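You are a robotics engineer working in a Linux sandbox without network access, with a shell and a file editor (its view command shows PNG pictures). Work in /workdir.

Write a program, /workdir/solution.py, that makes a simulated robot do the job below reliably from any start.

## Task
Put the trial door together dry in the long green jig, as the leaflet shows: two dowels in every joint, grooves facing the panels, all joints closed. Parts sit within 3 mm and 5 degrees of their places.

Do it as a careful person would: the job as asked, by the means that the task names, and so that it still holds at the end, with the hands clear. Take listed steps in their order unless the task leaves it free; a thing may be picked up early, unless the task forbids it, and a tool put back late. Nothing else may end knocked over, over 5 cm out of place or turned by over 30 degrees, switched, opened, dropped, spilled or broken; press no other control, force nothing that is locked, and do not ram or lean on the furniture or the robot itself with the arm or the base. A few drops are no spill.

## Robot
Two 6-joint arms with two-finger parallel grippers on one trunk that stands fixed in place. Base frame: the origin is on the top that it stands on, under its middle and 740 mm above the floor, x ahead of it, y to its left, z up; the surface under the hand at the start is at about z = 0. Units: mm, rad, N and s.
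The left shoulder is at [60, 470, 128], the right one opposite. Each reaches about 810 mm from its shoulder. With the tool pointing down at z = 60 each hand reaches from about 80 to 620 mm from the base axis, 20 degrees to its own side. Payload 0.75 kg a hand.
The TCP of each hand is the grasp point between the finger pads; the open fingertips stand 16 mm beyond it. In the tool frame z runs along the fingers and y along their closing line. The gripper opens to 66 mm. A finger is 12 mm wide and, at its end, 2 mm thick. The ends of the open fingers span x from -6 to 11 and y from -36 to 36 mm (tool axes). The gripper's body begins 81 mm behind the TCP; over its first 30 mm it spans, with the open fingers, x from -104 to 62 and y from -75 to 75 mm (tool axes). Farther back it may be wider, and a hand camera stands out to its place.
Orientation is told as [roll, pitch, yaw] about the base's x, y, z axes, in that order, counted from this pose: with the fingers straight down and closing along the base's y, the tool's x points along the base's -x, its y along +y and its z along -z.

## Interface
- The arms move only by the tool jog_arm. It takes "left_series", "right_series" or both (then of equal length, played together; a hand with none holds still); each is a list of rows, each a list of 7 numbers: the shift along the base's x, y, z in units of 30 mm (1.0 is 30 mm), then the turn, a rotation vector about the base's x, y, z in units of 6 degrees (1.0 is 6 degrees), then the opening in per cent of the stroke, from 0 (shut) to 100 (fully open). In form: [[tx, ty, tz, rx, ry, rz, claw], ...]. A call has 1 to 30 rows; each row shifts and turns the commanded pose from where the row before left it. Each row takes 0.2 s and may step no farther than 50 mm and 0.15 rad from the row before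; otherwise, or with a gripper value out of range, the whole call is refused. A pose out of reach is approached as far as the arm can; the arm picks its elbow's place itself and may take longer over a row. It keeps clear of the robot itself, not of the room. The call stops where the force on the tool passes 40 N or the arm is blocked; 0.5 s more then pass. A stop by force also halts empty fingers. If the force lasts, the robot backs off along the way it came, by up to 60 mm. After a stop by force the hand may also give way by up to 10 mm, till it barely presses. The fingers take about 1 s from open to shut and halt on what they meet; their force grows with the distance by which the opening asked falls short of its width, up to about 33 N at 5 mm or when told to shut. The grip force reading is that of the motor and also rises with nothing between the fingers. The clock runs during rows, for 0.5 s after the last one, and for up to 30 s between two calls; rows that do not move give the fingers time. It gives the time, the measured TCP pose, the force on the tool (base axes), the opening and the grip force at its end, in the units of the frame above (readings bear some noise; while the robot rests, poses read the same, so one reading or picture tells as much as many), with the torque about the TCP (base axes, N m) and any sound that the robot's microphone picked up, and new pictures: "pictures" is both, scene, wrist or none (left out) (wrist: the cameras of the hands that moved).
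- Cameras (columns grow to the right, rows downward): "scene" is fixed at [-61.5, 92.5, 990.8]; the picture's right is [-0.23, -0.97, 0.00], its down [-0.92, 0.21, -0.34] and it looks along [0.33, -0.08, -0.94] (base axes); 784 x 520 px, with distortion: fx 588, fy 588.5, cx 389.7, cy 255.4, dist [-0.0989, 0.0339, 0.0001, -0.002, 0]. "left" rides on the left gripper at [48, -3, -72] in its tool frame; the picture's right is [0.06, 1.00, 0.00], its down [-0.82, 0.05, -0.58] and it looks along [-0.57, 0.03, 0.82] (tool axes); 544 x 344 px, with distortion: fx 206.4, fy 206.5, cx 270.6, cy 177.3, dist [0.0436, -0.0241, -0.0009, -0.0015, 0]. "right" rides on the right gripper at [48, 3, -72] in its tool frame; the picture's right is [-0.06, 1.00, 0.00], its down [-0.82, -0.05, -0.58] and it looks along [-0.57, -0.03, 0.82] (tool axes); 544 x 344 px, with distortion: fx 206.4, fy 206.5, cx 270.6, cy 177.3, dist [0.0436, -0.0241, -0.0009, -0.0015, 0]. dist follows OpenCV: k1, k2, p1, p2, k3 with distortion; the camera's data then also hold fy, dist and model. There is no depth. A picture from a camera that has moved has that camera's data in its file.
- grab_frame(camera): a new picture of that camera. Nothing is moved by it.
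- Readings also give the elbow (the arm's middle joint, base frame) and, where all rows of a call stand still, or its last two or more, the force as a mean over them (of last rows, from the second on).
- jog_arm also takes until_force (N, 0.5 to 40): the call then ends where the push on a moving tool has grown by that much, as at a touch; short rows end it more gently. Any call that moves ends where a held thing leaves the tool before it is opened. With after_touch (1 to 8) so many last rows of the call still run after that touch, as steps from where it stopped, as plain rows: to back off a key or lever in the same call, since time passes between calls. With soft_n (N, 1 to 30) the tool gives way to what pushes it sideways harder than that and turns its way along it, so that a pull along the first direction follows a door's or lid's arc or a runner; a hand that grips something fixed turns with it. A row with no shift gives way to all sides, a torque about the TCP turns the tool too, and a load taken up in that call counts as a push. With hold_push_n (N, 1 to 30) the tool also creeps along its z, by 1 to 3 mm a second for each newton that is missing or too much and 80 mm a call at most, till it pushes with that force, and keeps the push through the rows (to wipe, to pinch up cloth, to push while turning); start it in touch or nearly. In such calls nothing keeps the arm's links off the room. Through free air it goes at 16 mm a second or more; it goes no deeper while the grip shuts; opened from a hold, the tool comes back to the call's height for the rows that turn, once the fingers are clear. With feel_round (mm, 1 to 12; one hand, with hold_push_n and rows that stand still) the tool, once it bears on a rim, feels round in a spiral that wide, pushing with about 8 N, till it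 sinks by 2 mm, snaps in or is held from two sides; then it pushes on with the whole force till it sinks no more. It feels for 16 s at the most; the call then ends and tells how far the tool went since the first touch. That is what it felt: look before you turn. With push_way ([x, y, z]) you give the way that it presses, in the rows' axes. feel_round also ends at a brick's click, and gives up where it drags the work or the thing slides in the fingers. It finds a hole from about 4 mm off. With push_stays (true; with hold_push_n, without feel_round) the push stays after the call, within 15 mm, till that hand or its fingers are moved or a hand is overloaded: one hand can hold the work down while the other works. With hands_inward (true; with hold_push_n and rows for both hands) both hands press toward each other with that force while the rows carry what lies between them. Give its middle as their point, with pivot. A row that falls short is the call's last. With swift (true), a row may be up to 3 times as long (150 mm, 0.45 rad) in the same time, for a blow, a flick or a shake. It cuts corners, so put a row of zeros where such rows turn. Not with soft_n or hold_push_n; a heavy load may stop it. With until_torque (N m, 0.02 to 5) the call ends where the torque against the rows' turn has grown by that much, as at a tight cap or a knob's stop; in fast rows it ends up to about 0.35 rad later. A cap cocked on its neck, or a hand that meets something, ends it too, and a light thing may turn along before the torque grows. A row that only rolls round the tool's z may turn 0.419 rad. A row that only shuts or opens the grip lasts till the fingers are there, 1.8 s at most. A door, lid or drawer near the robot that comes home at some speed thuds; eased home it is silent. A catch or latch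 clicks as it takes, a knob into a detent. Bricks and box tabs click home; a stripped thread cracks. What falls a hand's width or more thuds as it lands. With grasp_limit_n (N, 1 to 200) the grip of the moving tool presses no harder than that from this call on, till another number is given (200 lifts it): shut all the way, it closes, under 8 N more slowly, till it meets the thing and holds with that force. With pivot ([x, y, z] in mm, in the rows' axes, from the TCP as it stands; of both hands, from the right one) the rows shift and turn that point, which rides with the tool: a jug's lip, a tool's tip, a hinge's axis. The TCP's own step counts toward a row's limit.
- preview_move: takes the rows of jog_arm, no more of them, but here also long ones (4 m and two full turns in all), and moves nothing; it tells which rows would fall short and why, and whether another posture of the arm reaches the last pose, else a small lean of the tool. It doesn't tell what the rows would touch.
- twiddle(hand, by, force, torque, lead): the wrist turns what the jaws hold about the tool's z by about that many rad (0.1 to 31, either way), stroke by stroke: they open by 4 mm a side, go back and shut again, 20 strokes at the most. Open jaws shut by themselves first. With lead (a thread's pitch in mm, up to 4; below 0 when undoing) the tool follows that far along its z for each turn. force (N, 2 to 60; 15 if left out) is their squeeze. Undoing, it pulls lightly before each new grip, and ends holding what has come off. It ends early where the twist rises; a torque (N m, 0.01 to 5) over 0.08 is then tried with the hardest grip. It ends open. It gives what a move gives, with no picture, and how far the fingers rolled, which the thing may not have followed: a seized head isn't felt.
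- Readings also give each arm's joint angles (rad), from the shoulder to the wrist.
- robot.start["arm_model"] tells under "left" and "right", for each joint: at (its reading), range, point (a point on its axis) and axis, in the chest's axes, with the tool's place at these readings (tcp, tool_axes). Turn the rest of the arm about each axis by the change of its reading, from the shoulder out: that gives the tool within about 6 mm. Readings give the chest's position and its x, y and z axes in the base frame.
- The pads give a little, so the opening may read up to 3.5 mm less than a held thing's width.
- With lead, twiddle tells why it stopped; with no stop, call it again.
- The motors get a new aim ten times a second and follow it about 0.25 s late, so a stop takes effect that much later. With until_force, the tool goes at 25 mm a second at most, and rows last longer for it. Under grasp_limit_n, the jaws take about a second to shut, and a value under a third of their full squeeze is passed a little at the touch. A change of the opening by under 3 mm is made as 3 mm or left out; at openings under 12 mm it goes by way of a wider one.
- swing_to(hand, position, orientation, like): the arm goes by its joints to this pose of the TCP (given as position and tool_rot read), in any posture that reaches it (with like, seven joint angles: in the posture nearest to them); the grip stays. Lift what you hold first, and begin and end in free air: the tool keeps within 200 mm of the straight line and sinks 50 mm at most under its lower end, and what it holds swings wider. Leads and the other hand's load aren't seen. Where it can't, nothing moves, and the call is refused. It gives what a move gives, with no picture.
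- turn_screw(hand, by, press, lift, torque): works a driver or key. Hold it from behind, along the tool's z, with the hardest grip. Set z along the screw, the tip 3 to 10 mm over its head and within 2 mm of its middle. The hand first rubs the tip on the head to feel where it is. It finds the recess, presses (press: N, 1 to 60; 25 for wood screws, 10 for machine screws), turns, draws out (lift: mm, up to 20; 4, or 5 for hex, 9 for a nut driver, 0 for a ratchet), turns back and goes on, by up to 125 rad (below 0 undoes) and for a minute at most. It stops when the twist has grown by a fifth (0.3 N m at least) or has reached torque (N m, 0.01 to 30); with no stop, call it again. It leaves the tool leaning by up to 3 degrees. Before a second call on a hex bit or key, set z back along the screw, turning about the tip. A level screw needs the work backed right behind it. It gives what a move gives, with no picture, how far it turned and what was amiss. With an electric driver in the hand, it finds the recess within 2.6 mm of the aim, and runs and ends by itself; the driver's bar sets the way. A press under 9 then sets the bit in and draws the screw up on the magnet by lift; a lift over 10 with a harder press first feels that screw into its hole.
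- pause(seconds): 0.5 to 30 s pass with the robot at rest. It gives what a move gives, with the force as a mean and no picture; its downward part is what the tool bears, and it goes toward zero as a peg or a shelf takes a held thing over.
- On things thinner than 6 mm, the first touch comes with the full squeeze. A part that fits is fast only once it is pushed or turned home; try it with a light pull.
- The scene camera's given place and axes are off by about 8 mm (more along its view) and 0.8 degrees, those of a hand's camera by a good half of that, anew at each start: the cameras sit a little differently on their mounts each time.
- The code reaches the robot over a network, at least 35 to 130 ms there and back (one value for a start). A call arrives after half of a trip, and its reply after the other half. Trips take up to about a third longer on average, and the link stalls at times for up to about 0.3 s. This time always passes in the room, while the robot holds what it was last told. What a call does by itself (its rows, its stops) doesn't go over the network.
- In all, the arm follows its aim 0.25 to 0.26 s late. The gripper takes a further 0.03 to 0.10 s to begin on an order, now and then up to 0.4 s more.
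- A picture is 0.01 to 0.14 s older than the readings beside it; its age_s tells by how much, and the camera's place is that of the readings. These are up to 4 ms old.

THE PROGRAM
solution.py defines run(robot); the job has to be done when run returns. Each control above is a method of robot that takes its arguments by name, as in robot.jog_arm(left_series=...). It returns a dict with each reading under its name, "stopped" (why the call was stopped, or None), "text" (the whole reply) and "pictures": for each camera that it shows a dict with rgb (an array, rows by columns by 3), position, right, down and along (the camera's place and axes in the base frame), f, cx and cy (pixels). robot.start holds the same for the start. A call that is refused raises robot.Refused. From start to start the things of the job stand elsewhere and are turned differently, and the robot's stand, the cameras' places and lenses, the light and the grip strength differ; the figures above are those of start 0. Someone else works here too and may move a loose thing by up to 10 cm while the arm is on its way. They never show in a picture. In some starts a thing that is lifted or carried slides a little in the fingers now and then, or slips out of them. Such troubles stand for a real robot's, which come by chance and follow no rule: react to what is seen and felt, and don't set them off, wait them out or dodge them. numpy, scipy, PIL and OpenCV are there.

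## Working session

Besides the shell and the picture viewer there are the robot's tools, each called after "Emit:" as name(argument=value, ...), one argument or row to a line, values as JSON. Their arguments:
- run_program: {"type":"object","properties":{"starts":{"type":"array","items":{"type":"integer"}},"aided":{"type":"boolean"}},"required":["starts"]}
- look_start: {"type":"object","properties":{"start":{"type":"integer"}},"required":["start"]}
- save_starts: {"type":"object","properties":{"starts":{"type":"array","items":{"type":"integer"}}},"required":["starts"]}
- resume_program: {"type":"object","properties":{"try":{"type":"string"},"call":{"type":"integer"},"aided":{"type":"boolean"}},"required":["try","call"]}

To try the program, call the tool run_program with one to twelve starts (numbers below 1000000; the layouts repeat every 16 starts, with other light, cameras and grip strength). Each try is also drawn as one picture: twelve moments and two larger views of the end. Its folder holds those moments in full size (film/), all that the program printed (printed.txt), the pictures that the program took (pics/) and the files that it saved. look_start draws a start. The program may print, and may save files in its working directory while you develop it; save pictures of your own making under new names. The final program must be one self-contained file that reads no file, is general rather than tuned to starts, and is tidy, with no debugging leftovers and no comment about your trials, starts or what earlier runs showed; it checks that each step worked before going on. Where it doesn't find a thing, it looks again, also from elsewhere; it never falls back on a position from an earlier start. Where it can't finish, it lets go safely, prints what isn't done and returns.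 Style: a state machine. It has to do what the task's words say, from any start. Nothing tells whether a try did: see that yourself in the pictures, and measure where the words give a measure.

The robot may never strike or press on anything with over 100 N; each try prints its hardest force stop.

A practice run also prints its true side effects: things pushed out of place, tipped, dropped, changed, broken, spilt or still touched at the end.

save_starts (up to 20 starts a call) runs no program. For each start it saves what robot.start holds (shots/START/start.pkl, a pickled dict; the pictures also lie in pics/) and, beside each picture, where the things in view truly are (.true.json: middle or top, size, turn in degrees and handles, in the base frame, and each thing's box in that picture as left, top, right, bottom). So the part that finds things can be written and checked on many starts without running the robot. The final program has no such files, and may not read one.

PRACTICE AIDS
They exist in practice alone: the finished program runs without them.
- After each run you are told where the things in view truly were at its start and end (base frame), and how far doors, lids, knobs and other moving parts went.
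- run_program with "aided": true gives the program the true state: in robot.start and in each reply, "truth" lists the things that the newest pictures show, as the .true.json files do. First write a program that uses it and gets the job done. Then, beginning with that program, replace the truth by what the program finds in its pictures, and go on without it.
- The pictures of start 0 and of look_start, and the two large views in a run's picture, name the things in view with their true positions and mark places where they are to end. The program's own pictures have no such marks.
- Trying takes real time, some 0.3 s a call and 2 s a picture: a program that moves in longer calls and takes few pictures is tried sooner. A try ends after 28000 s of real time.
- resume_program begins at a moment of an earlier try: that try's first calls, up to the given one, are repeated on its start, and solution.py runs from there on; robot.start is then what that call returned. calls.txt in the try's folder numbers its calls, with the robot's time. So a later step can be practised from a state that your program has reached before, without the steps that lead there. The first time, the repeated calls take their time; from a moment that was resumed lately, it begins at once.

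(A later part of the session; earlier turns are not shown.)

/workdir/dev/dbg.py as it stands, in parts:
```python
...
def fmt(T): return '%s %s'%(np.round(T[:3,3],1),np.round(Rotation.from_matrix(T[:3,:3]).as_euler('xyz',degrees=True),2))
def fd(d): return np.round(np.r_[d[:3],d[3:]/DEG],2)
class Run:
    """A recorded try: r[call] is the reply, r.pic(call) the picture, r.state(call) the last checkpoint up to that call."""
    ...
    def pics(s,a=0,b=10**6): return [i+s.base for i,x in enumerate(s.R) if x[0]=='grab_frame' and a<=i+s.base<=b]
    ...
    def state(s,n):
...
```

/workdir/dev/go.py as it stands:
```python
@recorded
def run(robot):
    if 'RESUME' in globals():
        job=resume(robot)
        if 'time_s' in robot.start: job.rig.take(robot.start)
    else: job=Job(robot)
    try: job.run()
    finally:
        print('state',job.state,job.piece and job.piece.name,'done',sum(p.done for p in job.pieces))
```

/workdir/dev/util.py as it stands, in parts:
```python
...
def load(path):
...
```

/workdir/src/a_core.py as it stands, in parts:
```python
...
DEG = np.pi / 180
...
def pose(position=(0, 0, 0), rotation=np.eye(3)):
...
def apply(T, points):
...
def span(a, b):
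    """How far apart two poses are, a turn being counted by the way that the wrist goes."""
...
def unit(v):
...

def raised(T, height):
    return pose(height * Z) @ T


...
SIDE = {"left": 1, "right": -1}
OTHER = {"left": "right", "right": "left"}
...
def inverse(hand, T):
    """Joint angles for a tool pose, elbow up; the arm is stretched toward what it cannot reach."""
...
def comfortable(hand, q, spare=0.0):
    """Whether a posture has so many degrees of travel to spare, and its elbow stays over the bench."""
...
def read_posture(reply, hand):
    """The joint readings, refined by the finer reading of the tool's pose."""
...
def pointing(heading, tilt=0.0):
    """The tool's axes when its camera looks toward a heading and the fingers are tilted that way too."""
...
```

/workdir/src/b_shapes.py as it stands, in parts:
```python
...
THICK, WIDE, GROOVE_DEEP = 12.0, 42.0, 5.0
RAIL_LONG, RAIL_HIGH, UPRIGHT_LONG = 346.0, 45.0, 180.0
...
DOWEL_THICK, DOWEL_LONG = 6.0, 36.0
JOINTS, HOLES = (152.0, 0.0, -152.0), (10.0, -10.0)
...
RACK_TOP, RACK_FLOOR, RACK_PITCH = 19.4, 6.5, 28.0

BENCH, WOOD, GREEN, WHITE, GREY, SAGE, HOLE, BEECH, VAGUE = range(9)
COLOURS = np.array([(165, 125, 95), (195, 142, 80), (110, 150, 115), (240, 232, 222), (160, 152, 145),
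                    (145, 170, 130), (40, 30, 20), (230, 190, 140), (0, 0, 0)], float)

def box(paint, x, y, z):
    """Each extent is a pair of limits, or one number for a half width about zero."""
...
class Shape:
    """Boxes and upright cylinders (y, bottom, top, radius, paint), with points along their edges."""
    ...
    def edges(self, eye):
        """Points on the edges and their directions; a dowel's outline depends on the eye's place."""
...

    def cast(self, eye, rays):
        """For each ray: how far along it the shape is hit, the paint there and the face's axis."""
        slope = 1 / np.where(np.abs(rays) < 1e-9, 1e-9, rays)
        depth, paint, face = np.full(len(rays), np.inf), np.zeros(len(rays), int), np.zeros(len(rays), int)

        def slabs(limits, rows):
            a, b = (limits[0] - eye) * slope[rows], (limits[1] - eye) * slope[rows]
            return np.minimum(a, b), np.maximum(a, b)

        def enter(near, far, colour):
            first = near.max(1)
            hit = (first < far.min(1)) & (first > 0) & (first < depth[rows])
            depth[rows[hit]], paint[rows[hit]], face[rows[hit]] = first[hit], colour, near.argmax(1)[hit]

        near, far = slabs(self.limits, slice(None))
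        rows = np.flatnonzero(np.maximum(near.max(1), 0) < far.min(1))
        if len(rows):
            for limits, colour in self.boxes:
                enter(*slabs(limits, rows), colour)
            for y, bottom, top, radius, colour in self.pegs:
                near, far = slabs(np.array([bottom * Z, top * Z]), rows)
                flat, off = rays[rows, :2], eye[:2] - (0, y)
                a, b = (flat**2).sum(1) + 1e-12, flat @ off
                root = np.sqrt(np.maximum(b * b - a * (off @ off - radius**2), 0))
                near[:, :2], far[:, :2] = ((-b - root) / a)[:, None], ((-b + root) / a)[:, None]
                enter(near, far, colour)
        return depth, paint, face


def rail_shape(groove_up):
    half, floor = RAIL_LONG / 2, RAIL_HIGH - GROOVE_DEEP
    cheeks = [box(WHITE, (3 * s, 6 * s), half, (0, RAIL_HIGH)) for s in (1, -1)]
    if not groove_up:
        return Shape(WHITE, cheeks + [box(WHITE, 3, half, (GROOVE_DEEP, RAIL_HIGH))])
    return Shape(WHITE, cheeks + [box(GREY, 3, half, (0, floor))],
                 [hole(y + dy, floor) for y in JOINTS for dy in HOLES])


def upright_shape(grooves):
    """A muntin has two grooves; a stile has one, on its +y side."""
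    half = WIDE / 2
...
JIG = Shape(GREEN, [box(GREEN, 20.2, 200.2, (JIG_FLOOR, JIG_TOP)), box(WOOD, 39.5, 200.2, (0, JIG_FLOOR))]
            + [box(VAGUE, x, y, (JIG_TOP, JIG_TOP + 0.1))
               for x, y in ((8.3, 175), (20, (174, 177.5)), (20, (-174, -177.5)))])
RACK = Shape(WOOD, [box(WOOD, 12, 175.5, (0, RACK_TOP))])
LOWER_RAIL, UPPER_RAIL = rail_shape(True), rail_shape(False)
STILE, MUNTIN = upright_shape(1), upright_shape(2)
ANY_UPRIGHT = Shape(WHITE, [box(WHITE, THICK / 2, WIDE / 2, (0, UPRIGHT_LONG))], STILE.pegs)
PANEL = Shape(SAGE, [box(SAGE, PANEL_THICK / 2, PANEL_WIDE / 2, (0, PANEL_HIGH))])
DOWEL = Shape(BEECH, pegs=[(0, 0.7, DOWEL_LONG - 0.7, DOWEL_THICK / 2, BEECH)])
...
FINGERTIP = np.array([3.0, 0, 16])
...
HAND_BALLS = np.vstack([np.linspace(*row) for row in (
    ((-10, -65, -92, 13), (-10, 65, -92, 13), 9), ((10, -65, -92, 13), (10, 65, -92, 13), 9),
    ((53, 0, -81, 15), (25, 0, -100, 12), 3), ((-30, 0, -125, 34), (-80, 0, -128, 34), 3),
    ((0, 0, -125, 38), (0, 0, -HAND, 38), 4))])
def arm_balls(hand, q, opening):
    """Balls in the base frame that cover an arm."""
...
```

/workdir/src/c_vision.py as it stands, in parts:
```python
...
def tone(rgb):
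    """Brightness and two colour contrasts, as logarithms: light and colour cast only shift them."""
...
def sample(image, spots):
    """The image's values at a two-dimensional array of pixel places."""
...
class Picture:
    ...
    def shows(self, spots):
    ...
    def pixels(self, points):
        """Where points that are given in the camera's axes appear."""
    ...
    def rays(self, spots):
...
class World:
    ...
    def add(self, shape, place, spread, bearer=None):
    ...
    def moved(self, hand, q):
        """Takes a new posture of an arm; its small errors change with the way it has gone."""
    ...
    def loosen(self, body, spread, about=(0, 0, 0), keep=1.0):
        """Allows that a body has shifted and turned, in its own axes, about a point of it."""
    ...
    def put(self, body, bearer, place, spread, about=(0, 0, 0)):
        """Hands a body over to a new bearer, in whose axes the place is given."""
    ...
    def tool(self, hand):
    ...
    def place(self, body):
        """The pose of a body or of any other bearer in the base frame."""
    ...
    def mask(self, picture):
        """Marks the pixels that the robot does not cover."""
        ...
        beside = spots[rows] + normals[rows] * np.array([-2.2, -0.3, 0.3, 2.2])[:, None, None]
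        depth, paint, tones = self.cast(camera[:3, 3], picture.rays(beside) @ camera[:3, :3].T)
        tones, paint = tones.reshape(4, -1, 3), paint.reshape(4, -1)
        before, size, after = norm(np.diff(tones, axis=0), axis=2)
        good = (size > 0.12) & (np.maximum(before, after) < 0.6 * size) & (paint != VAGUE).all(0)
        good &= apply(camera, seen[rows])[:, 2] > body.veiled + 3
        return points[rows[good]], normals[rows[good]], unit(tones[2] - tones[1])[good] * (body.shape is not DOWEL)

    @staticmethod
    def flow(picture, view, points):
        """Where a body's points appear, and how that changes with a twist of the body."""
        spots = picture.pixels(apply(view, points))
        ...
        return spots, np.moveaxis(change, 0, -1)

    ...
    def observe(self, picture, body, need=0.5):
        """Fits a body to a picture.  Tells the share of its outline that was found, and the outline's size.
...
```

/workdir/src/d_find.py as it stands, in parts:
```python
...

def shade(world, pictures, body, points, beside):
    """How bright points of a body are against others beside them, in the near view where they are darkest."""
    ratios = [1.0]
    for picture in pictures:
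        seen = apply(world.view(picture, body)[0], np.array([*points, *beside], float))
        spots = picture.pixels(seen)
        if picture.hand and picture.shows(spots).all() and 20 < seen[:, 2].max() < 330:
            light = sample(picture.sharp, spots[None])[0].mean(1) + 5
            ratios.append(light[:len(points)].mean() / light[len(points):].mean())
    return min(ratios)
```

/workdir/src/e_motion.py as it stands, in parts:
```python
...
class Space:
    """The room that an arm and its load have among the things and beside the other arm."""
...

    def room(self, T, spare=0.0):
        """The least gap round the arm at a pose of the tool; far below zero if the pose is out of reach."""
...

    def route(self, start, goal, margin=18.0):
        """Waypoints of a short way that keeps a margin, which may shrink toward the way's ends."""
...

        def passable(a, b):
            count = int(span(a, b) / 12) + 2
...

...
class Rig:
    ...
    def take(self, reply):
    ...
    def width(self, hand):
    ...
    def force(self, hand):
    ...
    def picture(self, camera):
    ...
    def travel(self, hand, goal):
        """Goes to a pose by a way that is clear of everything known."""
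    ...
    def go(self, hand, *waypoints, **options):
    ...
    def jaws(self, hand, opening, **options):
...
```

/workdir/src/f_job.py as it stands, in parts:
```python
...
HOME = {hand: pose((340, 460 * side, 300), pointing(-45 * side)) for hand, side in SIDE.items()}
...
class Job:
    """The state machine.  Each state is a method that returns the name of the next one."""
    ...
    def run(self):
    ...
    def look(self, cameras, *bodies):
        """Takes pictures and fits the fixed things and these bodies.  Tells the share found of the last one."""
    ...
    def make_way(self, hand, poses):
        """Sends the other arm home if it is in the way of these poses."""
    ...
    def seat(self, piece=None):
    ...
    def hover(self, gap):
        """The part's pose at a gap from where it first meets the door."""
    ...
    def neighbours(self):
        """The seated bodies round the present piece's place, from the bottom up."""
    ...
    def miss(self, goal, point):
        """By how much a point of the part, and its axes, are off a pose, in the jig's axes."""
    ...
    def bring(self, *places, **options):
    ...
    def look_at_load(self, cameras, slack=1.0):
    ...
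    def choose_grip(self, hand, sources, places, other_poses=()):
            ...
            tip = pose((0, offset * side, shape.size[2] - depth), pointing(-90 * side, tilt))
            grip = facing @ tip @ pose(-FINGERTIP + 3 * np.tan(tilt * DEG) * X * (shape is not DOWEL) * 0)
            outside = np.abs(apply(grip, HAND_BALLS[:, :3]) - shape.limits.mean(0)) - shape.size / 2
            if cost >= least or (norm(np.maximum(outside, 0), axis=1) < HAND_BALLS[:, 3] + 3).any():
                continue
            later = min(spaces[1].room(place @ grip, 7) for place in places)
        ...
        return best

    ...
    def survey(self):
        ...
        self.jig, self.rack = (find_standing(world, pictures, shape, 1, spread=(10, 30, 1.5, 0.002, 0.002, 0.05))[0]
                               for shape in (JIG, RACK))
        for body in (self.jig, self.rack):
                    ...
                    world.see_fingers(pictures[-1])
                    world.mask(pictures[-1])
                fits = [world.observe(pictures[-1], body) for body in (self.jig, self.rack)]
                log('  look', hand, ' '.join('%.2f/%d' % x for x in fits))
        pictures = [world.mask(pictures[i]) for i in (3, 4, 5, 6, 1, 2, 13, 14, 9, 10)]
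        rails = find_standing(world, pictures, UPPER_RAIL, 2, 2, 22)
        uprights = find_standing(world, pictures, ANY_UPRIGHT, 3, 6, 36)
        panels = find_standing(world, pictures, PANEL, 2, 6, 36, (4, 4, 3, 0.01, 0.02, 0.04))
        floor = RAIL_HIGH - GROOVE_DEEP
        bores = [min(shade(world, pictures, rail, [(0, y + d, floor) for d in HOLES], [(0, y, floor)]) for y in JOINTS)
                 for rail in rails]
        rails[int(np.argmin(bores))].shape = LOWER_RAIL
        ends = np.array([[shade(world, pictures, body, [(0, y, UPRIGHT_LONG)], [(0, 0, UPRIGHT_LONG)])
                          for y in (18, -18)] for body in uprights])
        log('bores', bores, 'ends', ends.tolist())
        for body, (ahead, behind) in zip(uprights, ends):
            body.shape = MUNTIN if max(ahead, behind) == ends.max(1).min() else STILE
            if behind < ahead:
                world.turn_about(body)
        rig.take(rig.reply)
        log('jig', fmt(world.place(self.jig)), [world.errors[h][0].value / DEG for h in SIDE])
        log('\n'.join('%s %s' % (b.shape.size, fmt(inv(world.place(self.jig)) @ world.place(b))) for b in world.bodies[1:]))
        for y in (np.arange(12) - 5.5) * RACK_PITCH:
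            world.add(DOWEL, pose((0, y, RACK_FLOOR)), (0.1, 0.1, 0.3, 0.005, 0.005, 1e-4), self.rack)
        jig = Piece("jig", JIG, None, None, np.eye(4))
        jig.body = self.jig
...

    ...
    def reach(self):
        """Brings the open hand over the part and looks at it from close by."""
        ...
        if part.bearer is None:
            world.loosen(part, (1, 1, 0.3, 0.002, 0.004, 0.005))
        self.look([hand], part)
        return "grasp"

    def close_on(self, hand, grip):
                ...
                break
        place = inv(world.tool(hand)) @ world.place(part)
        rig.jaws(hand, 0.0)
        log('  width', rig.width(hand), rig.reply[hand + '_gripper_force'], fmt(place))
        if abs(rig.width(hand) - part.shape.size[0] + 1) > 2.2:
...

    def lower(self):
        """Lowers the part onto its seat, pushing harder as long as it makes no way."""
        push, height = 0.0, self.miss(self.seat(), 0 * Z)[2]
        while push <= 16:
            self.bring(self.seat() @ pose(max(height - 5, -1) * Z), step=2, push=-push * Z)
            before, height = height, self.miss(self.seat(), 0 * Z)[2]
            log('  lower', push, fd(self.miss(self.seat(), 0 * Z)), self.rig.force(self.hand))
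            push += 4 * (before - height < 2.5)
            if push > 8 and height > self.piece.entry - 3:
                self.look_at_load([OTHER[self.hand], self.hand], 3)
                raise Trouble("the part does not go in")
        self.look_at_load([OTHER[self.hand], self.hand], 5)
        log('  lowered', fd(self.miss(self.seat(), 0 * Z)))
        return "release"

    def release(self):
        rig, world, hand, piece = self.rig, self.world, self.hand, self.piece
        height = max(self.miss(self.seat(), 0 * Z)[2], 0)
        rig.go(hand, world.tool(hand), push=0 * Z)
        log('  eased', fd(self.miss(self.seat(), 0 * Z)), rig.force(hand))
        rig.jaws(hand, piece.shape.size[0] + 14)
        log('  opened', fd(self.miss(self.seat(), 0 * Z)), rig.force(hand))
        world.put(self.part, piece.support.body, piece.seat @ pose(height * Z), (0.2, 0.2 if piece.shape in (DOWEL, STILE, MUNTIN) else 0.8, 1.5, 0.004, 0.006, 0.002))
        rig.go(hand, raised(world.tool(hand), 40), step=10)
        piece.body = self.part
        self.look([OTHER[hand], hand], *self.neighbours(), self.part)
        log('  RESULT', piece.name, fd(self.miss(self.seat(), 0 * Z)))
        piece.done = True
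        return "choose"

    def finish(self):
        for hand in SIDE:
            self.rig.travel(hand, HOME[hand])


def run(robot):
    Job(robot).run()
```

View /workdir/pics/a.png

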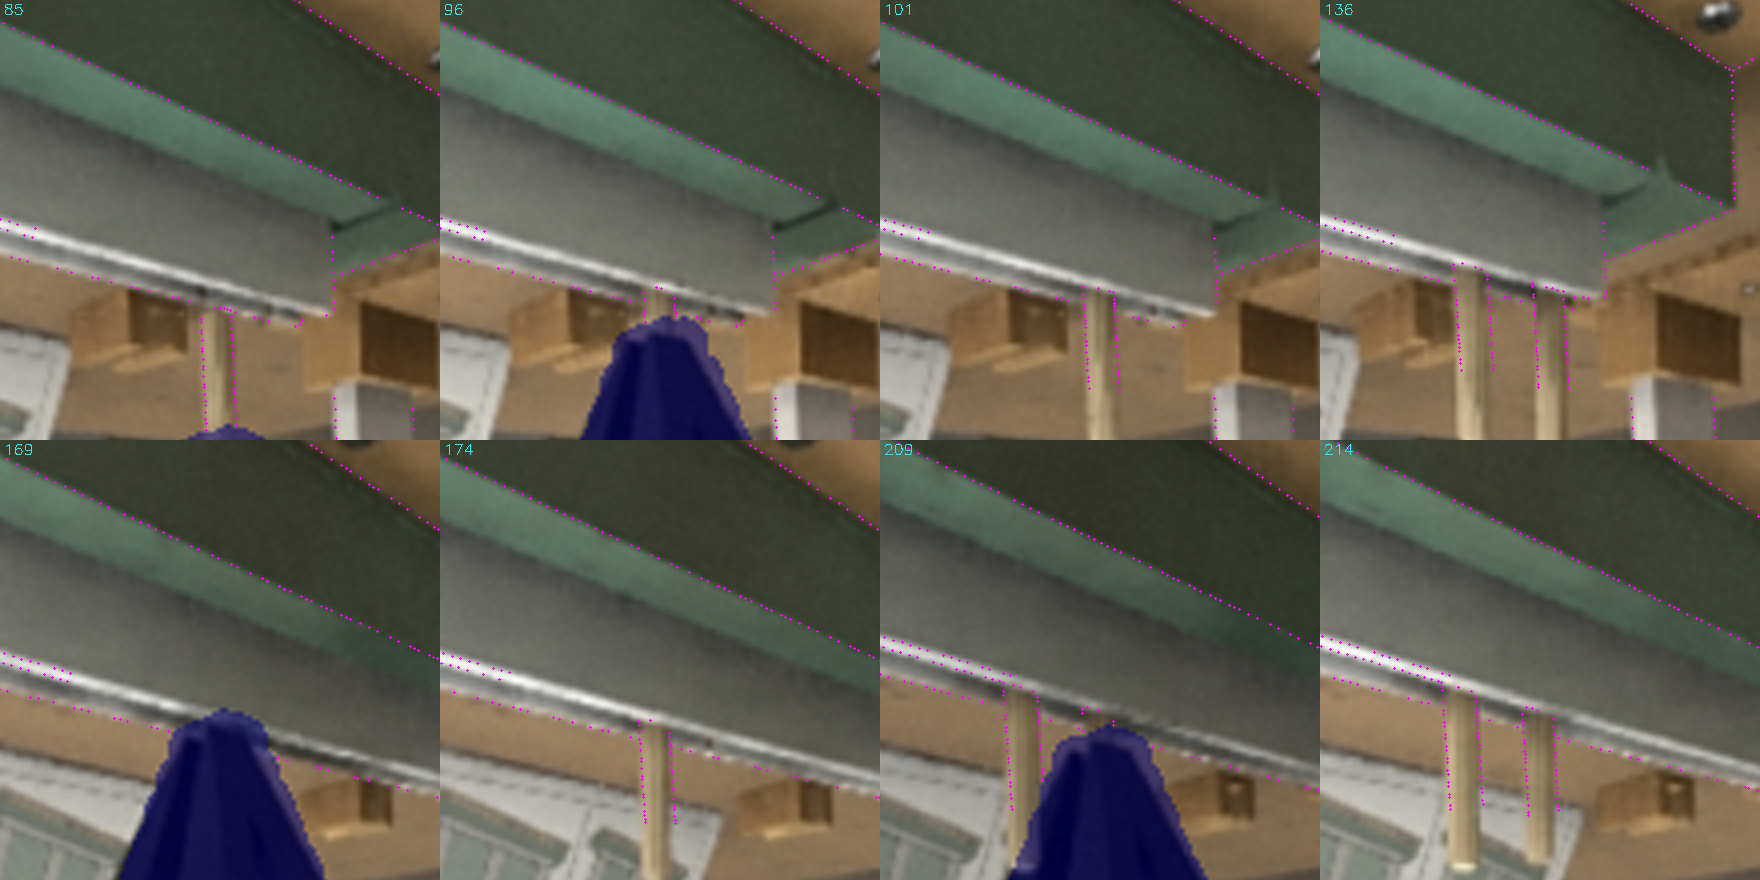

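```bash
cd /workdir
dev/lg 015_start0 18 170 | head -32; echo; dev/lg 015_start7 18 170 | grep -v "lower\|look" | head -50; dev/lg 015_start7 | tail -28 | head -12
```

```text
[25] find [ 12. 346.  45.] [(array([366., 247.]), 243), (array([ 375., -248.]), 878), (array([495.,  43.]), 153), (array([ 657., -197.]), -142), (array([177., 247.]), -11
[25] find [ 12.    42.   180.05] [(array([261., 337.]), 211), (array([414., 340.]), 219), (array([336., 337.]), 151), (array([264., 373.]), 56), (array([  51., -323.]), -
[25] find [  5. 118. 188.] [(array([ 315., -413.]), -74), (array([ 354., -365.]), 60), (array([ 354., -299.]), 333), (array([ 357., -317.]), 336), (array([ 360., -386.]),
[25] bores [np.float32(0.9836977), np.float32(0.36090744)] ends [[0.9423513412475586, 0.6584061980247498], [1.0, 0.5635722875595093], [1.0, 0.26196786761283875]]
[25] jig [323.1   2.3   0.6] [-0.03 -0.03  0.93] [array([-2.28, -0.77,  0.74,  3.44,  0.98, -0.04]), array([ 0.82, -0.26,  0.23, -0.16, -2.81,  1.06])]
[25] [ 24.  351.   19.4] [-99.9  -0.2  -0.1] [0.07 0.06 0.04]
[ 12. 346.  45.] [  45.8 -248.     2.1] [-0.14  0.11 89.97]
[ 12. 346.  45.] [ 45.3 247.6   4. ] [-0.08 -0.14 90.01]
[ 12.    42.   180.05] [ 95.  334.7   6.9] [ 0.09 -0.37 -0.78]
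[ 12.    42.   180.05] [-55.7 334.4   6.9] [   0.01    0.14 -179.93]
[ 12.    42.   180.05] [ 19.4 333.9   7.3] [  0.12   0.26 179.89]
[  5. 118. 188.] [  29.9 -316.3    6.1] [-0.    1.15 89.97]
[  5. 118. 188.] [  28.9 -309.2    4.9] [ 0.23 -0.63 85.42]
[25] CHECKPOINT choose None t=35
[25]   grip left 13 0 0 0.4
[25]   grip left 13 0 5 3.8
[25]   grip left 13 -5 0 4.3
[25] CHECKPOINT reach bottom rail t=35
[27]   look left 0.88/201 0.00/0 0.92/474
[27] CHECKPOINT grasp bottom rail t=43
[28]   grasp off [ 1.43  0.22 -0.52]
[29]   width 11.2 33.4 [ 9.4 -0.3 47.5] [179.96  -0.24  90.35]
[30]   lifted [-0.64  0.61 34.14  0.24  0.37 -0.32] [-0.8 -1.  -6. ]
[32]   look left 0.89/197 0.00/0 0.89/423
[32]   held [ 0.25  0.55  1.44 -0.39 -0.1  -0.27]
[32] CHECKPOINT carry bottom rail t=51
[33] STOP stopped in row 4 (left hand): the force on the tool passed its limit at 49 N (the readings are from after the stop); the commanded pose is now the mea
[33] Traceback (most recent call last):
  File "solution.py", line 1360, in run
    try: main(Recorder(robot))
         ~~~~^^^^^^^^^^^^^^^^^
  File "solution.py", line 1370, in run

[26] find [ 12. 346.  45.] [(array([450.,  58.]), 924), (array([ 363., -152.]), 834), (array([534.,  73.]), 214), (array([417., 244.]), -49), (array([ 486., -128.]), -47)
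[26] find [ 12.    42.   180.05] [(array([414., 430.]), 356), (array([261., 430.]), 330), (array([  30., -284.]), -34), (array([150., 286.]), -46), (array([336., 430.]), 
[26] find [  5. 118. 188.] [(array([ 345., -215.]), 304), (array([ 300., -305.]), 23), (array([ 330., -416.]), 0), (array([ 348., -248.]), 147), (array([ 348., -287.]), 2
[26] bores [np.float32(0.50140154), np.float32(0.99209565)] ends [[0.29427477717399597, 0.8592666983604431], [1.0, 0.37990516424179077], [0.34899720549583435, 0.225267454
[26] jig [317.7  99.3   0.7] [-0.13 -0.07 -0.02] [array([-0.85, -0.67,  0.6 ,  2.34,  0.29, -3.33]), array([-1.45, -0.27, -0.3 ,  2.68,  2.71,  4.75])]
[26] [ 24.  351.   19.4] [-99.5 -10.3  -0.5] [0.08 0.06 0.05]
[ 12. 346.  45.] [134.6 -42.   -2.5] [-0.08 -1.92 10.51]
[ 12. 346.  45.] [  46.1 -248.1    2.5] [-0.21 -0.   89.98]
[ 12.    42.   180.05] [ 95.2 334.4   6.3] [ 0.05 -0.2   0.04]
[ 12.    42.   180.05] [-55.1 333.4   6.7] [   0.1     0.1  -179.97]
[ 12.    42.   180.05] [ 19.1 333.3   6. ] [ 0.05 -0.03 -0.22]
[  5. 118. 188.] [  30.5 -317.3    5.2] [-0.14  1.16 89.91]
[  5. 118. 188.] [  27.8 -360.3    9.8] [ 0.26 -3.41 87.3 ]
[26] CHECKPOINT choose None t=37
[26]   grip left 13 0 0 4.3
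[26] CHECKPOINT reach bottom rail t=37
[29] CHECKPOINT grasp bottom rail t=52
[30]   grasp off [-0.52  0.61 -4.29]
[31]   grasp off [ 0.86 -0.15  0.7 ]
[32]   width 11.2 32.8 [ 2.8  0.8 48.7] [-179.89   -0.02   89.95]
[33]   lifted [-0.28 -0.24 30.23  0.39  0.4  -0.31] [-4.9  5.  -4.8]
[35]   held [ 0.   -0.95 -0.66 -0.06  0.35  0.1 ]
[35] CHECKPOINT carry bottom rail t=60
[37]   watch right 210 45 72 12
[40]   held [ 0.63 -0.52  1.2  -0.56 -0.43  0.03]
[40] CHECKPOINT align bottom rail t=74
[43]   align [ 0.2   0.91 -3.06  0.8  -0.18  0.12]
[46]   align [-0.76  0.36 -5.89  0.36  0.28  0.12]
[49]   align [-0.74  0.56 -4.8   0.39  0.51  0.08]
[52]   align [ 0.29  0.69 -3.16  0.36  0.09  0.05]
[65] CHECKPOINT release bottom rail t=95
[66]   eased [ 0.8  -0.71  0.33 -0.03 -0.36 -0.04] [ 2.5 -2.2 13.2]
[67]   opened [-0.27 -1.26 -1.37 -0.36 -0.24  0.11] [ 1.79 -2.68  4.05]
[70]   RESULT bottom rail [ 0.12 -0.46  0.58  0.01  0.1  -0.02]
[70] CHECKPOINT choose bottom rail t=100
[70]   grip left 9 0 0 10.7
[70] CHECKPOINT reach dowel under the left stile t=100
[72] CHECKPOINT grasp dowel under the left stile t=103
[73]   grasp off [ 0.71 -0.33  2.05]
[74]   grasp off [ 0.35 -0.23  0.49]
[75]   width 0.0 24.2 [ 3.5 -0.6 42.1] [-179.66   -0.3    90.06]
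[75] Traceback (most recent call last):
  File "solution.py", line 1360, in run
    try: main(Recorder(robot))
         ~~~~^^^^^^^^^^^^^^^^^
  File "solution.py", line 1370, in run
    try: job.run()
         ~~~~~~~^^
  File "solution.py", line 1001, in run
    self.state = getattr(self, self.state)()
[70]   look left 0.89/340 0.86/94 0.85/264
[70]   RESULT bottom rail [ 0.12 -0.46  0.58  0.01  0.1  -0.02]
[70] CHECKPOINT choose bottom rail t=100
[70]   grip left 9 0 0 10.7
[70] CHECKPOINT reach dowel under the left stile t=100
[72]   look left 0.94/235 0.87/218 0.04/28
[72] CHECKPOINT grasp dowel under the left stile t=103
[73]   grasp off [ 0.71 -0.33  2.05]
[74]   grasp off [ 0.35 -0.23  0.49]
[75]   width 0.0 24.2 [ 3.5 -0.6 42.1] [-179.66   -0.3    90.06]
[75] Traceback (most recent call last):
  File "solution.py", line 1360, in run
```

```bash
cd /workdir && cat > /tmp/t.py <<'E'
exec(open('/workdir/dev/dbg.py').read())
def log(*a): print(*a)
r=Run('015_start0'); j=r.state(32); w=j.world; J=inv(w.place(j.jig))
print(r[33]['text'][:900])
rows=np.array(r[33]['args']['left_series']); print(rows[:8])
print(fmt(J@w.tool('left')), fmt(J@w.place(j.part)))
sp=Space.__new__(Space); j.rig.robot=None
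sp=Space(j.rig,'left'); goal=j.hover(18)@inv(j.part.place.value)
way=sp.route(w.tool('left'),goal)
for T in [w.tool('left')]+way: print(fmt(J@T), sp.room(T), fmt(J@T@j.part.place.value))
w.moved('left',read_posture(r[33],'left')); print(fmt(J@w.tool('left')))
E
python3 /tmp/t.py; python3 dev/sh.py 015_start0 2 1.6 27 32; ls runs/015_start0 runs/015_start0/film
```

```text
time_s: 52.3
left_position: [351.0, 246.0, 112.1]
left_tool_rot: [0.057, -0.066, -0.161]
left_ft_force: [-2.1, 4.7, -3.8]
left_ft_torque: [-0.21, 0.15, -0.31]
left_grip_width: 11.2
left_gripper_force: 33.1
left_joint angles: [0.7, 0.079, 0.0, 1.873, -0.089, 1.166, 0.574]
left_elbow: [123.0, 416.0, 421.9]
right_position: [439.8, -219.6, 255.2]
right_tool_rot: [-0.012, 0.054, 0.349]
right_ft_force: [4.2, 2.3, 4.9]
right_ft_torque: [-0.11, 0.18, 0.01]
right_grip_width: 66.0
right_gripper_force: 0.1
right_joint angles: [0.583, 0.417, 0.0, 0.895, 0.002, 1.885, 0.232]
right_elbow: [207.1, -373.2, 378.1]
left joints allow a turn about the tool's z of: [3.665, -2.443]
chest position: [-0.0, -0.1, 128.0]
chest axes: [[1.0, 0.0002, 0.0], [-0.0002, 1.0, 0.0], [0.0, 0.0, 1.0]]
stops so far: 1, the hardest at 49 N
stopped in row 4 (left hand): the force on the tool passed its limit at 49 N (the readi
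[[-0.75  0.11 -0.    0.1   0.15 -0.04  0.  ]
 [-0.61  0.02  0.16 -0.02 -0.01  0.    0.  ]
 [-0.61  0.02  0.16 -0.02 -0.01  0.    0.  ]
 [-0.64 -0.02  0.16 -0.07  0.04  0.03  0.  ]
 [ 0.15 -0.72 -0.23  0.14  0.1  -1.07  0.  ]
 [ 0.02 -0.59 -0.06  0.04  0.01 -1.    0.  ]
 [ 0.02 -0.59 -0.06  0.04  0.01 -0.99  0.  ]
 [ 0.02 -0.59 -0.06  0.05  0.01 -0.99  0.  ]]
[ 55.4 249.4 105. ] [ 179.55   -0.14 -179.81] [ 46.7 250.   58.5] [-0.25 -0.55 89.92]
[ 55.4 249.4 105. ] [ 179.55   -0.14 -179.81] -6.0 [ 46.7 250.   58.5] [-0.25 -0.55 89.92]
[-17.7 250.7 126.1] [ 179.55   -0.14 -179.81] 24.25061189132861 [-26.3 251.2  79.5] [-0.25 -0.55 89.92]
[-0.1 -8.9 99.9] [-179.9    -0.39   90.27] 17.89999999999999 [-0.  -0.  53.4] [-0.  0. -0.]
[ 28.6 250.8 112.1] [178.88   1.18 173.4 ]
runs/015_start0:
calls.txt
ck.pkl
film
film.png
log.txt
pics
printed.txt
rec.pkl
solution.py

runs/015_start0/film:
00_0s.png
01_5s.png
02_5s.png
03_12s.png
04_22s.png
05_29s.png
06_29s.png
07_35s.png
08_43s.png
09_50s.png
10_50s.png
11_52s.png
```

View /workdir/pics/a.png

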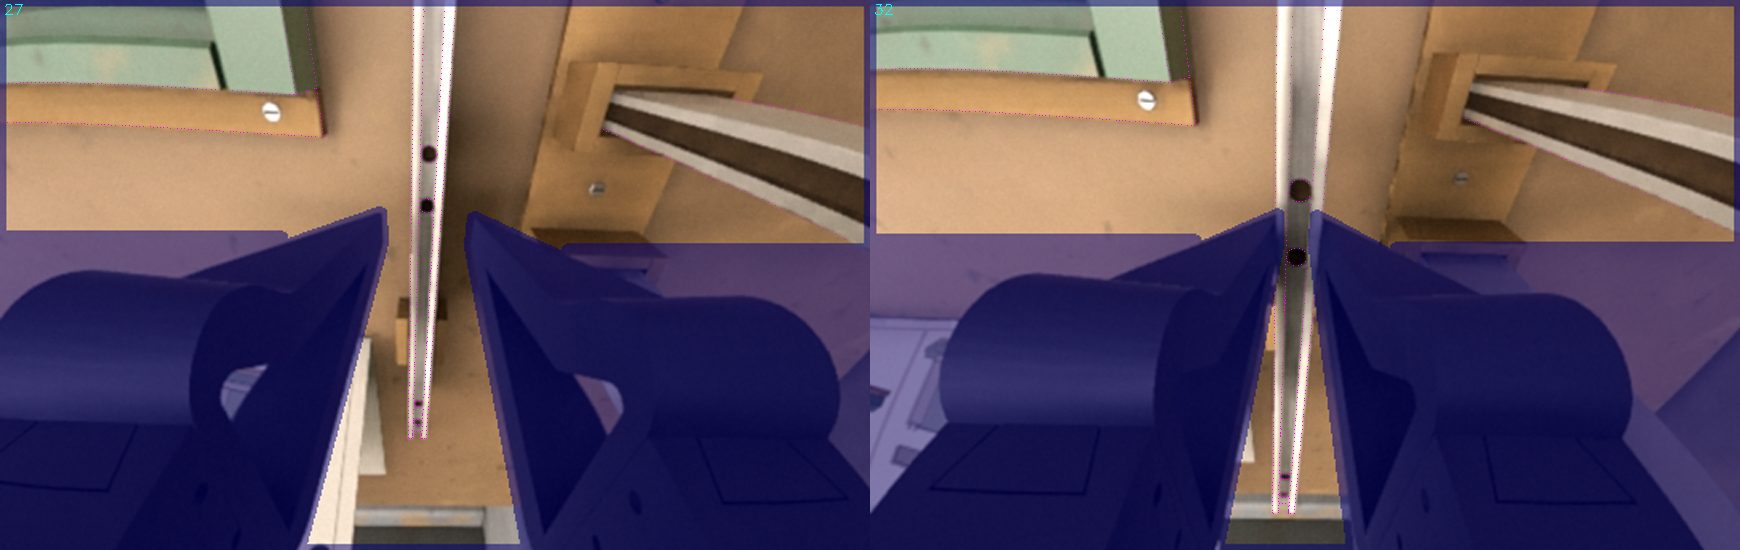

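```bash
cd /workdir && python3 - <<'E'
def sub(f,a,b):
    s=open(f).read(); assert s.count(a)==1,(f,a,s.count(a)); open(f,'w').write(s.replace(a,b))
open('dev/ed.py','w').write('''def sub(f,a,b):
    f='/workdir/src/'+f; s=open(f).read(); assert s.count(a)==1,(f,a,s.count(a)); open(f,'w').write(s.replace(a,b))
def between(f,a,b,new):
    """replace from the start of a up to the start of b"""
    f='/workdir/src/'+f; s=open(f).read(); assert s.count(a)==1,(f,a,s.count(a)); i=s.index(a); j=s.index(b,i+1) if b else len(s); open(f,'w').write(s[:i]+new+s[j:])
''')
exec(open('dev/ed.py').read())
sub('b_shapes.py','''BENCH, WOOD, GREEN, WHITE, GREY, SAGE, HOLE, BEECH, VAGUE = range(9)''','''BENCH, WOOD, GREEN, WHITE, GREY, SAGE, HOLE, BEECH, VAGUE, BACKDROP = range(10)''')
sub('b_shapes.py','''(230, 190, 140), (0, 0, 0)], float)''','''(230, 190, 140), (0, 0, 0), (165, 125, 95)], float)''')
between('c_vision.py','    def cast(self, eye, rays):','    @staticmethod','''    def cast(self, eye, rays):
        """Depth, paint and unsigned normal of what the rays hit."""
        depth = np.where(rays[:, 2] < -1e-3, (eye[2] + 5) / np.maximum(-rays[:, 2], 1e-3), 1e6)
        x, y, _ = (eye + rays * depth[:, None]).T
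        paint = np.where((x > 0) & (x < 490) & (np.abs(y) < 480), BENCH, BACKDROP)
        normal = np.tile(Z, (len(rays), 1))
        for body in self.bodies:
            T = self.place(body)
            far, colour, face = body.shape.cast(apply(inv(T), eye), rays @ T[:3, :3])
            hit = far < depth
            depth[hit], paint[hit] = far[hit], colour[hit]
            normal[hit] = 0.3 if body.shape is DOWEL else np.abs(T[:3, face[hit]].T)
        return depth, paint, normal

    def outline(self, picture, body):
        """The points on a body's edges that should show well, with their normals and steps in tone.

        The step is zero where it cannot be foreseen: at a dowel, before the backdrop, between two upright faces.
        """
        camera, view = self.camera(picture)[0], self.view(picture, body)[0]
        points, ways = body.shape.edges(inv(view)[:3, 3])
        seen = apply(view, points)
        spots = picture.pixels(seen)
        along = picture.pixels(apply(view, points + 0.2 * ways)) - spots
        normals = unit(along)[:, ::-1] * (1, -1)
        rows = np.flatnonzero((seen[:, 2] > 20) & (norm(seen[:, :2], axis=1) < 1.5 * seen[:, 2])
                              & picture.shows(spots))
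        rows = rows[self.cast(camera[:3, 3], seen[rows] @ camera[:3, :3].T)[0] > 1 - 0.3 / seen[rows, 2]]
        cells = np.c_[np.round(spots[rows] / (1.5 if body.shape is DOWEL else 2.5)), np.round(ways[rows])]
        rows = rows[np.unique(cells, axis=0, return_index=True)[1]]
        if not len(rows):
            return points[rows], normals[rows], np.zeros((0, 3))
        beside = spots[rows] + normals[rows] * np.array([-2.2, -0.3, 0.3, 2.2])[:, None, None]
        _, paint, facing = self.cast(camera[:3, 3], picture.rays(beside) @ camera[:3, :3].T)
        looks = np.c_[tone(COLOURS[paint] * (0.55 + 0.45 * facing[:, 2:])), 0.15 * facing[:, :2]]
        paint, changes = paint.reshape(4, -1), np.diff(looks.reshape(4, -1, 5), axis=0)
        before, size, after = norm(changes, axis=2)
        good = (size > 0.12) & (np.maximum(before, after) < 0.6 * size) & (paint != VAGUE).all(0)
        good &= apply(camera, seen[rows])[:, 2] > body.veiled + 3
        steps = changes[1, :, :3]
        foreseen = (norm(steps, axis=1) > 0.12) & (paint[1:3] != BACKDROP).all(0) & (paint[1:3] != BEECH).all(0)
        return points[rows[good]], normals[rows[good]], (unit(steps) * foreseen[:, None])[good]

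''')
between('e_motion.py','    def room(self, T, spare=0.0):','        def passable(a, b):','''    def gaps(self, T, spare=0.0):
        """The arm's gap to each obstacle at a pose of the tool; the last is far below zero if it is out of reach."""
        q = inverse(self.hand, T)
        balls = np.vstack([arm_balls(self.hand, q, self.opening), np.c_[apply(T, self.load[:, :3]), self.load[:, 3]]])
        centres, radii = balls[:, :3], balls[:, 3]
        local = centres @ self.frames[:, :3, :3].transpose(0, 2, 1) + self.frames[:, None, :3, 3]
        things = box_distance(local, self.halves[:, None])
        arm = (cdist(centres, self.other[:, :3]) - self.other[:, 3]).min(1) - 10
        gaps = (np.vstack([things, arm, centres[:, 2] - self.floor]) - radii).min(1)
        return np.append(gaps, 1000 if comfortable(self.hand, q, spare) else -1000)

    def room(self, T, spare=0.0):
        return self.gaps(T, spare).min()

    def route(self, start, goal, margin=18.0):
        """Waypoints of a short way that keeps a margin, which may shrink toward what is near the way's ends."""
        random, ends = np.random.default_rng(0), [(T, self.gaps(T)) for T in (start, goal)]

        def free(T):
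            wanted = np.full(len(ends[0][1]), margin)
            for end, gaps in ends:
                way = span(T, end)
                wanted = np.minimum(wanted, np.r_[gaps[:-1] - 2 + 0.1 * way, gaps[-1] if way < 50 else margin])
            return (self.gaps(T) >= wanted).all()

''')
sub('a_core.py','''def raised(T, height):''','''def box_distance(points, half):
    """How far points lie outside a box round the origin; below zero inside it."""
    outside = np.abs(points) - half
    return norm(np.maximum(outside, 0), axis=-1) + np.minimum(outside.max(-1), 0)


def raised(T, height):''')
sub('f_job.py','''            grip = facing @ tip @ pose(-FINGERTIP + 3 * np.tan(tilt * DEG) * X * (shape is not DOWEL) * 0)
            outside = np.abs(apply(grip, HAND_BALLS[:, :3]) - shape.limits.mean(0)) - shape.size / 2
            if cost >= least or (norm(np.maximum(outside, 0), axis=1) < HAND_BALLS[:, 3] + 3).any():
''','''            grip = facing @ tip @ pose(-FINGERTIP)
            apart = box_distance(apply(grip, HAND_BALLS[:, :3]) - shape.limits.mean(0), shape.size / 2)
            if cost >= least or (apart < HAND_BALLS[:, 3] + 3).any():
''')
sub('f_job.py','''        place = inv(world.tool(hand)) @ world.place(part)
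        rig.jaws(hand, 0.0)
        log('  width', rig.width(hand), rig.reply[hand + '_gripper_force'], fmt(place))''','''        rig.jaws(hand, 0.0)
        log('  width', rig.width(hand), rig.reply[hand + '_gripper_force'])''')
sub('f_job.py','''            world.loosen(part, (1, 1, 0.3, 0.002, 0.004, 0.005))
''','''            world.loosen(part, (1, 1, 0.3, 0.002, 0.004, 0.005) if part.shape is not PANEL else (12, 2, 2, 0.005, 0.03, 0.03))
''')
sub('f_job.py','''        for y in (np.arange(12) - 5.5) * RACK_PITCH:
            world.add(DOWEL, pose((0, y, RACK_FLOOR)), (0.1, 0.1, 0.3, 0.005, 0.005, 1e-4), self.rack)
''','''        self.rack.shape = RACK
        for y, *_ in FULL_RACK.pegs:
            world.add(DOWEL, pose((0, y, RACK_FLOOR)), (0.2, 0.2, 0.3, 0.005, 0.005, 1e-4), self.rack)
''')
sub('f_job.py','''for shape in (JIG, RACK))''','''for shape in (JIG, FULL_RACK))''')
sub('f_job.py','''                    world.mask(pictures[-1])
''','''                    world.mask(pictures[-1])
                if len(pictures) in (2, 8):
                    for body in (self.jig, self.rack):
                        world.loosen(body, (1, 8, 0.5, 0.001, 0.001, 0.003))
''')
sub('b_shapes.py','''RACK = Shape(WOOD, [box(WOOD, 12, 175.5, (0, RACK_TOP))])
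''','''RACK = Shape(WOOD, [box(WOOD, 12, 175.5, (0, RACK_TOP))])
FULL_RACK = Shape(WOOD, RACK.boxes, [(RACK_PITCH * (i - 5.5), RACK_TOP, RACK_FLOOR + DOWEL_LONG - 0.7, DOWEL_THICK / 2,
                                      BEECH) for i in range(12)])
''')
between('f_job.py','    def lower(self):','    def finish(self):','''    def lower(self):
        """Lowers the part onto its seat, pushing as hard as the grip allows."""
        push, height = 0.0, self.miss(self.seat(), 0 * Z)[2]
        while push <= 8:
            self.bring(self.seat() @ pose(max(height - 4, -1) * Z), step=2, push=-push * Z)
            before, height = height, self.miss(self.seat(), 0 * Z)[2]
            log('  lower', push, fd(self.miss(self.seat(), 0 * Z)), self.rig.force(self.hand))
            push += 4 * (before - height < 2 or push >= 8)
        self.look_at_load([OTHER[self.hand], self.hand], 5)
        log('  lowered', fd(self.miss(self.seat(), 0 * Z)))
        return "release"

    def release(self):
        rig, world, hand, piece = self.rig, self.world, self.hand, self.piece
        height = max(self.miss(self.seat(), 0 * Z)[2], 0)
        rig.go(hand, world.tool(hand), push=0 * Z)
        rig.jaws(hand, piece.shape.size[0] + 14)
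        log('  opened', fd(self.miss(self.seat(), 0 * Z)), rig.force(hand))
        world.put(self.part, piece.support.body, piece.seat @ pose(height * Z), (0.2, 0.2 if piece.shape in (DOWEL, STILE, MUNTIN) else 0.8, 2.5, 0.004, 0.006, 0.002))
        rig.go(hand, raised(world.tool(hand), 34), step=10)
        piece.body = self.part
        self.look([OTHER[hand], hand], *self.neighbours(), self.part)
        log('  released', piece.name, fd(self.miss(self.seat(), 0 * Z)))
        return "check" if piece.shape in (LOWER_RAIL, PANEL) else "press"

    def press_at(self, point, down_to):
        """Presses on a point of the part with shut fingers till it is down to a height over its seat, or sticks."""
        rig, world = self.rig, self.world
        top = apply(world.place(self.part), point)
        for tilt, hand in product(range(0, 65, 5), (self.hand, OTHER[self.hand])):
            tip = FINGERTIP + X * min(tilt / 3, 5)
            finger = pose(rotation=pointing(-90 * SIDE[hand], tilt)) @ pose(-tip)
            if Space(rig, hand, 5.0, [self.part], [HOME[OTHER[hand]]], 1.0).room(pose(top + 8 * Z) @ finger, 7) > 0:
                break
        self.make_way(hand, [pose(top + up * Z) @ finger for up in (-20, 20)])
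        rig.arms[hand].opening = 0.0
        rig.travel(hand, pose(top + 10 * Z) @ finger)
        rig.jaws(hand, 0.0)
        self.look([hand], *self.neighbours(), self.part)
        for _ in range(3):
            top = apply(world.place(self.part), point)
            rig.go(hand, pose(top + 3 * Z) @ finger, step=4)
            if norm((apply(world.tool(hand), tip) - top)[:2]) < 1:
                break
        home = apply(self.seat(), point)
        log('  press', hand, tilt, top - home, apply(world.tool(hand), tip) - home)
        push, height = 0.0, top[2] - home[2] + 2
        while push <= 32 and height > down_to:
            rig.go(hand, pose(home + max(height - 4, -1) * Z) @ finger, step=2, push=-push * Z)
            off = apply(world.tool(hand), tip) - home
            log('  press', push, off, rig.force(hand))
            push += 8 * (height - off[2] < 2)
            height = off[2]
        rig.go(hand, world.tool(hand), push=0 * Z)
        log('  eased', apply(world.tool(hand), tip) - home, rig.force(hand))
        height = (apply(world.tool(hand), tip) - home)[2]
        rig.go(hand, raised(world.tool(hand), 20), step=10)
        return height

    def press(self):
        piece, world = self.piece, self.world
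        if piece.shape is UPPER_RAIL:
            for down_to in (10, 5, -5):
                for y in JOINTS:
                    height = self.press_at(np.array([0, y, RAIL_HIGH]), down_to)
        else:
            height = self.press_at(piece.shape.size[2] * Z, -5)
        world.put(self.part, piece.support.body, piece.seat @ pose(max(height, 0) * Z), (0.2, 0.2, 1.5, 0.004, 0.006, 0.002))
        return "check"

    def check(self):
        self.look([OTHER[self.hand], self.hand], *self.neighbours(), self.part)
        log('  RESULT', self.piece.name, fd(self.miss(self.seat(), 0 * Z)))
        self.piece.done = True
        return "choose"

''')
E
grep -n "footprint" src/b_shapes.py; cat dev/t_find.py; python3 dev/mk.py dev/go.py
```

```text
35:        self.footprint = np.ptp([b for b, p in boxes if p == paint] or limits, (0, 1))[:2]
exec(open('/workdir/dev/dbg.py').read())
log=print if len(sys.argv)<3 else (lambda *a:None)
for S in map(int,sys.argv[1:]):
    t0=time.time()
    R=loadrec(f'007_start{S}'); w=worldof(R[0]); P=[picof(d,c) for d in R[1:] for c in d['pictures']]
    for p in P[1:3]: w.see_fingers(p)
    for p in P: w.mask(p)
    fix=(10,30,1.5,.002,.002,.05)
    jig,=find_standing(w,P[:1],[JIG],1,spread=fix); rack,=find_standing(w,P[:1],[RACK],1,spread=fix)
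    o=[[w.observe(p,b) for b in(jig,rack)] for p in P[1:]]; log(np.array(o)[:,:,0].T,np.array(o)[:,:,1].T)
    for p in P: w.mask(p)
    Q=P[3:7]+P[1:3]+P[13:]+P[:1]
    rails=find_standing(w,Q,[LOWER_RAIL,UPPER_RAIL],2,3,22)
    ups=find_standing(w,Q,[STILE,MUNTIN],3,6,36)
    pan=find_standing(w,Q,[PANEL],2,12,36,(4,4,8,.01,.01,.04))
    J=w.place(jig); J=J@pose(rotation=rot(Z*np.pi*(J[0,0]<0)))
    f=lambda T:'%s %s'%(np.round(T[:3,3],1),np.round(Rotation.from_matrix(T[:3,:3]).as_euler('xyz',degrees=True),1))
    print(S,f(J),'t=%.0f'%(time.time()-t0),len(rails),len(ups),len(pan),[f(inv(J)@w.place(b)) for b in rails if b.shape is LOWER_RAIL],[('M' if b.shape is MUNTIN else '+-'[int(w.place(b)[1,1]<0)]) for b in sorted(ups,key=lambda b:w.place(b)[0,3])],[round(float(w.place(b)[2,3]),1) for b in pan])
    for b in w.bodies[1:]: log(b.shape.size,f(inv(J)@w.place(b)))
    log([w.errors[h][0].value/DEG for h in SIDE])
sheet([overlay(w,p,1.5)[:400] for p in P[3:7]],2)
```

```bash
cd /workdir && cat > dev/t_survey.py <<'E'
"""t_survey.py run... : replays the recorded calls through the survey"""
exec(open('/workdir/dev/dbg.py').read())
quiet=len(sys.argv)>2
def log(*a):
    if not quiet: print(*a)
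def save(*a): pass
class Replay:
    def __init__(s,r): s.r=r; s.start=r[0]; s.pics=r.pics(); s.n=0
    def grab_frame(s,camera):
        s.n=s.pics.pop(0); assert camera in s.r[s.n]['pictures']; return s.r[s.n]
    def __getattr__(s,k): return lambda **kw: s.r[s.pics[0]]
for name in sys.argv[1:]:
    t0=time.time(); j=Job(Replay(Run(name)))
    while j.state!='choose': j.state=getattr(j,j.state)()
    w=j.world; J=inv(w.place(j.jig)); names={v:k for k,v in globals().items() if isinstance(v,Shape)}
    print(name,'%.0fs'%(time.time()-t0),' '.join('%s%s'%(names[b.shape][:3],np.round((J@w.place(b))[:2,3]).astype(int)) for b in w.bodies[1:] if b.shape is not DOWEL))
E
python3 dev/t_survey.py 015_start0 015_start1 015_start7 $(cd runs; ls -d 007_*)
```

```text
015_start0 10s RAC[-100    0] UPP[  46 -249] LOW[ 44 247] STI[-56 334] MUN[ 95 334] STI[ 19 333] PAN[  29 -318] PAN[  27 -301]
015_start1 10s RAC[-100    0] LOW[ 82 100] UPP[  46 -249] STI[ 97 335] MUN[ 21 336] STI[-54 335] PAN[  30 -318] PAN[  28 -367]Traceback (most recent call last):
  File "/workdir/dev/t_survey.py", line 14, in <module>
    while j.state!='choose': j.state=getattr(j,j.state)()
                                     ~~~~~~~~~~~~~~~~~~^^
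  File "<string>", line 1141, in survey
  File "<string>", line 1141, in <genexpr>
IndexError: list index out of range
```

```bash
cd /workdir && python3 - <<'E'
exec(open('dev/ed.py').read())
sub('f_job.py','''for shape in (JIG, FULL_RACK))''','''for shape in (JIG, RACK))
        self.rack.shape = FULL_RACK''')
between('d_find.py','def shade(',None,'''def shade(world, pictures, body, points, beside):
    """How bright points of a body are against those to either side of them, in the view where they are darkest."""
    ratios = [1.0]
    for picture, slip in product(pictures, (-0.3, 0, 0.3)):
        camera = world.camera(picture)[0]
        seen = apply(world.view(picture, body)[0], np.array(points) + np.outer(slip + np.array([0, 1, -1]), beside)[:, None])
        spots = picture.pixels(seen)
        clear = world.cast(camera[:3, 3], seen[0] @ camera[:3, :3].T)[0] > 1 - 8 / seen[0, :, 2]
        clear &= picture.shows(spots).all(0) & (norm(spots[1] - spots[2], axis=1) > 4)
        if clear.sum() >= 2:
            light = sample(picture.sharp, spots)[:, clear].mean((1, 2)) + 5
            ratios.append(light[0] / light[1:].min())
    return min(ratios)

''')
between('f_job.py','        floor = RAIL_HIGH - GROOVE_DEEP\n        bores','        log(\'bores\'','''        floor = RAIL_HIGH - GROOVE_DEEP
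        bores = [min(shade(world, pictures, rail, [(0, y + d, floor) for d in HOLES], 8 * Y) for y in JOINTS)
                 for rail in rails]
        rails[int(np.argmin(bores))].shape = LOWER_RAIL
        rig.take(rig.reply)
        top = np.mean([apply(world.place(body), UPRIGHT_LONG * Z) for body in uprights], 0)
        if hasattr(rig.robot, '_r'):
          for place, heading, tilt in (((0, -45, 50), 60, 0), ((0, 10, 50), -90, 25)):
            rig.travel("left", pose(top + place, pointing(heading, tilt)))
            pictures.append(rig.picture("left"))
            fits = [world.observe(pictures[-1], body) for body in (self.jig, *uprights)]
            log('  look', ' '.join('%.2f/%d' % x for x in fits)); save(self)
        ends = np.array([[shade(world, pictures, body, [(0, y, UPRIGHT_LONG - z) for z in range(10, 100, 10)], 4.5 * X)
                          for y in (WIDE / 2, -WIDE / 2)] for body in uprights])
''')
sub('f_job.py',"log('bores', bores, 'ends', ends.tolist())","print('bores', np.round(bores, 2), 'ends', np.round(ends, 2).tolist())")
E
python3 dev/t_survey.py 015_start0 015_start1 015_start7 $(cd runs; ls -d 007_*)
```

```text
bores [0.99 0.43] ends [[1.0, 1.0], [1.0, 0.57], [1.0, 0.34]]
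015_start0 9s RAC[-100    0] UPP[  46 -248] LOW[ 45 248] MUN[ 95 335] MUN[-56 335] MUN[ 20 338] PAN[  29 -316] PAN[  29 -317]
bores [0.26 0.99] ends [[1.0, 1.0], [1.0, 0.58], [0.24, 1.0]]
015_start1 9s RAC[-100    0] LOW[ 82 100] UPP[  46 -249] MUN[ 95 335] MUN[-54 335] MUN[ 20 336] PAN[  30 -318] PAN[  29 -367]
bores [0.47 0.99] ends [[1.0, 1.0], [0.98, 0.61], [0.47, 1.0]]
015_start7 9s RAC[-100    0] LOW[134 -42] UPP[  46 -249] STI[ 95 334] MUN[-55 334] STI[ 19 334] PAN[  29 -318] PAN[  27 -359]Traceback (most recent call last):
  File "/workdir/dev/t_survey.py", line 13, in <module>
    t0=time.time(); j=Job(Replay(Run(name)))
                                 ~~~^^^^^^
  File "<string>", line 33, in __init__
FileNotFoundError: [Errno 2] No such file or directory: '/workdir/runs/007_start0/ck.pkl'
```

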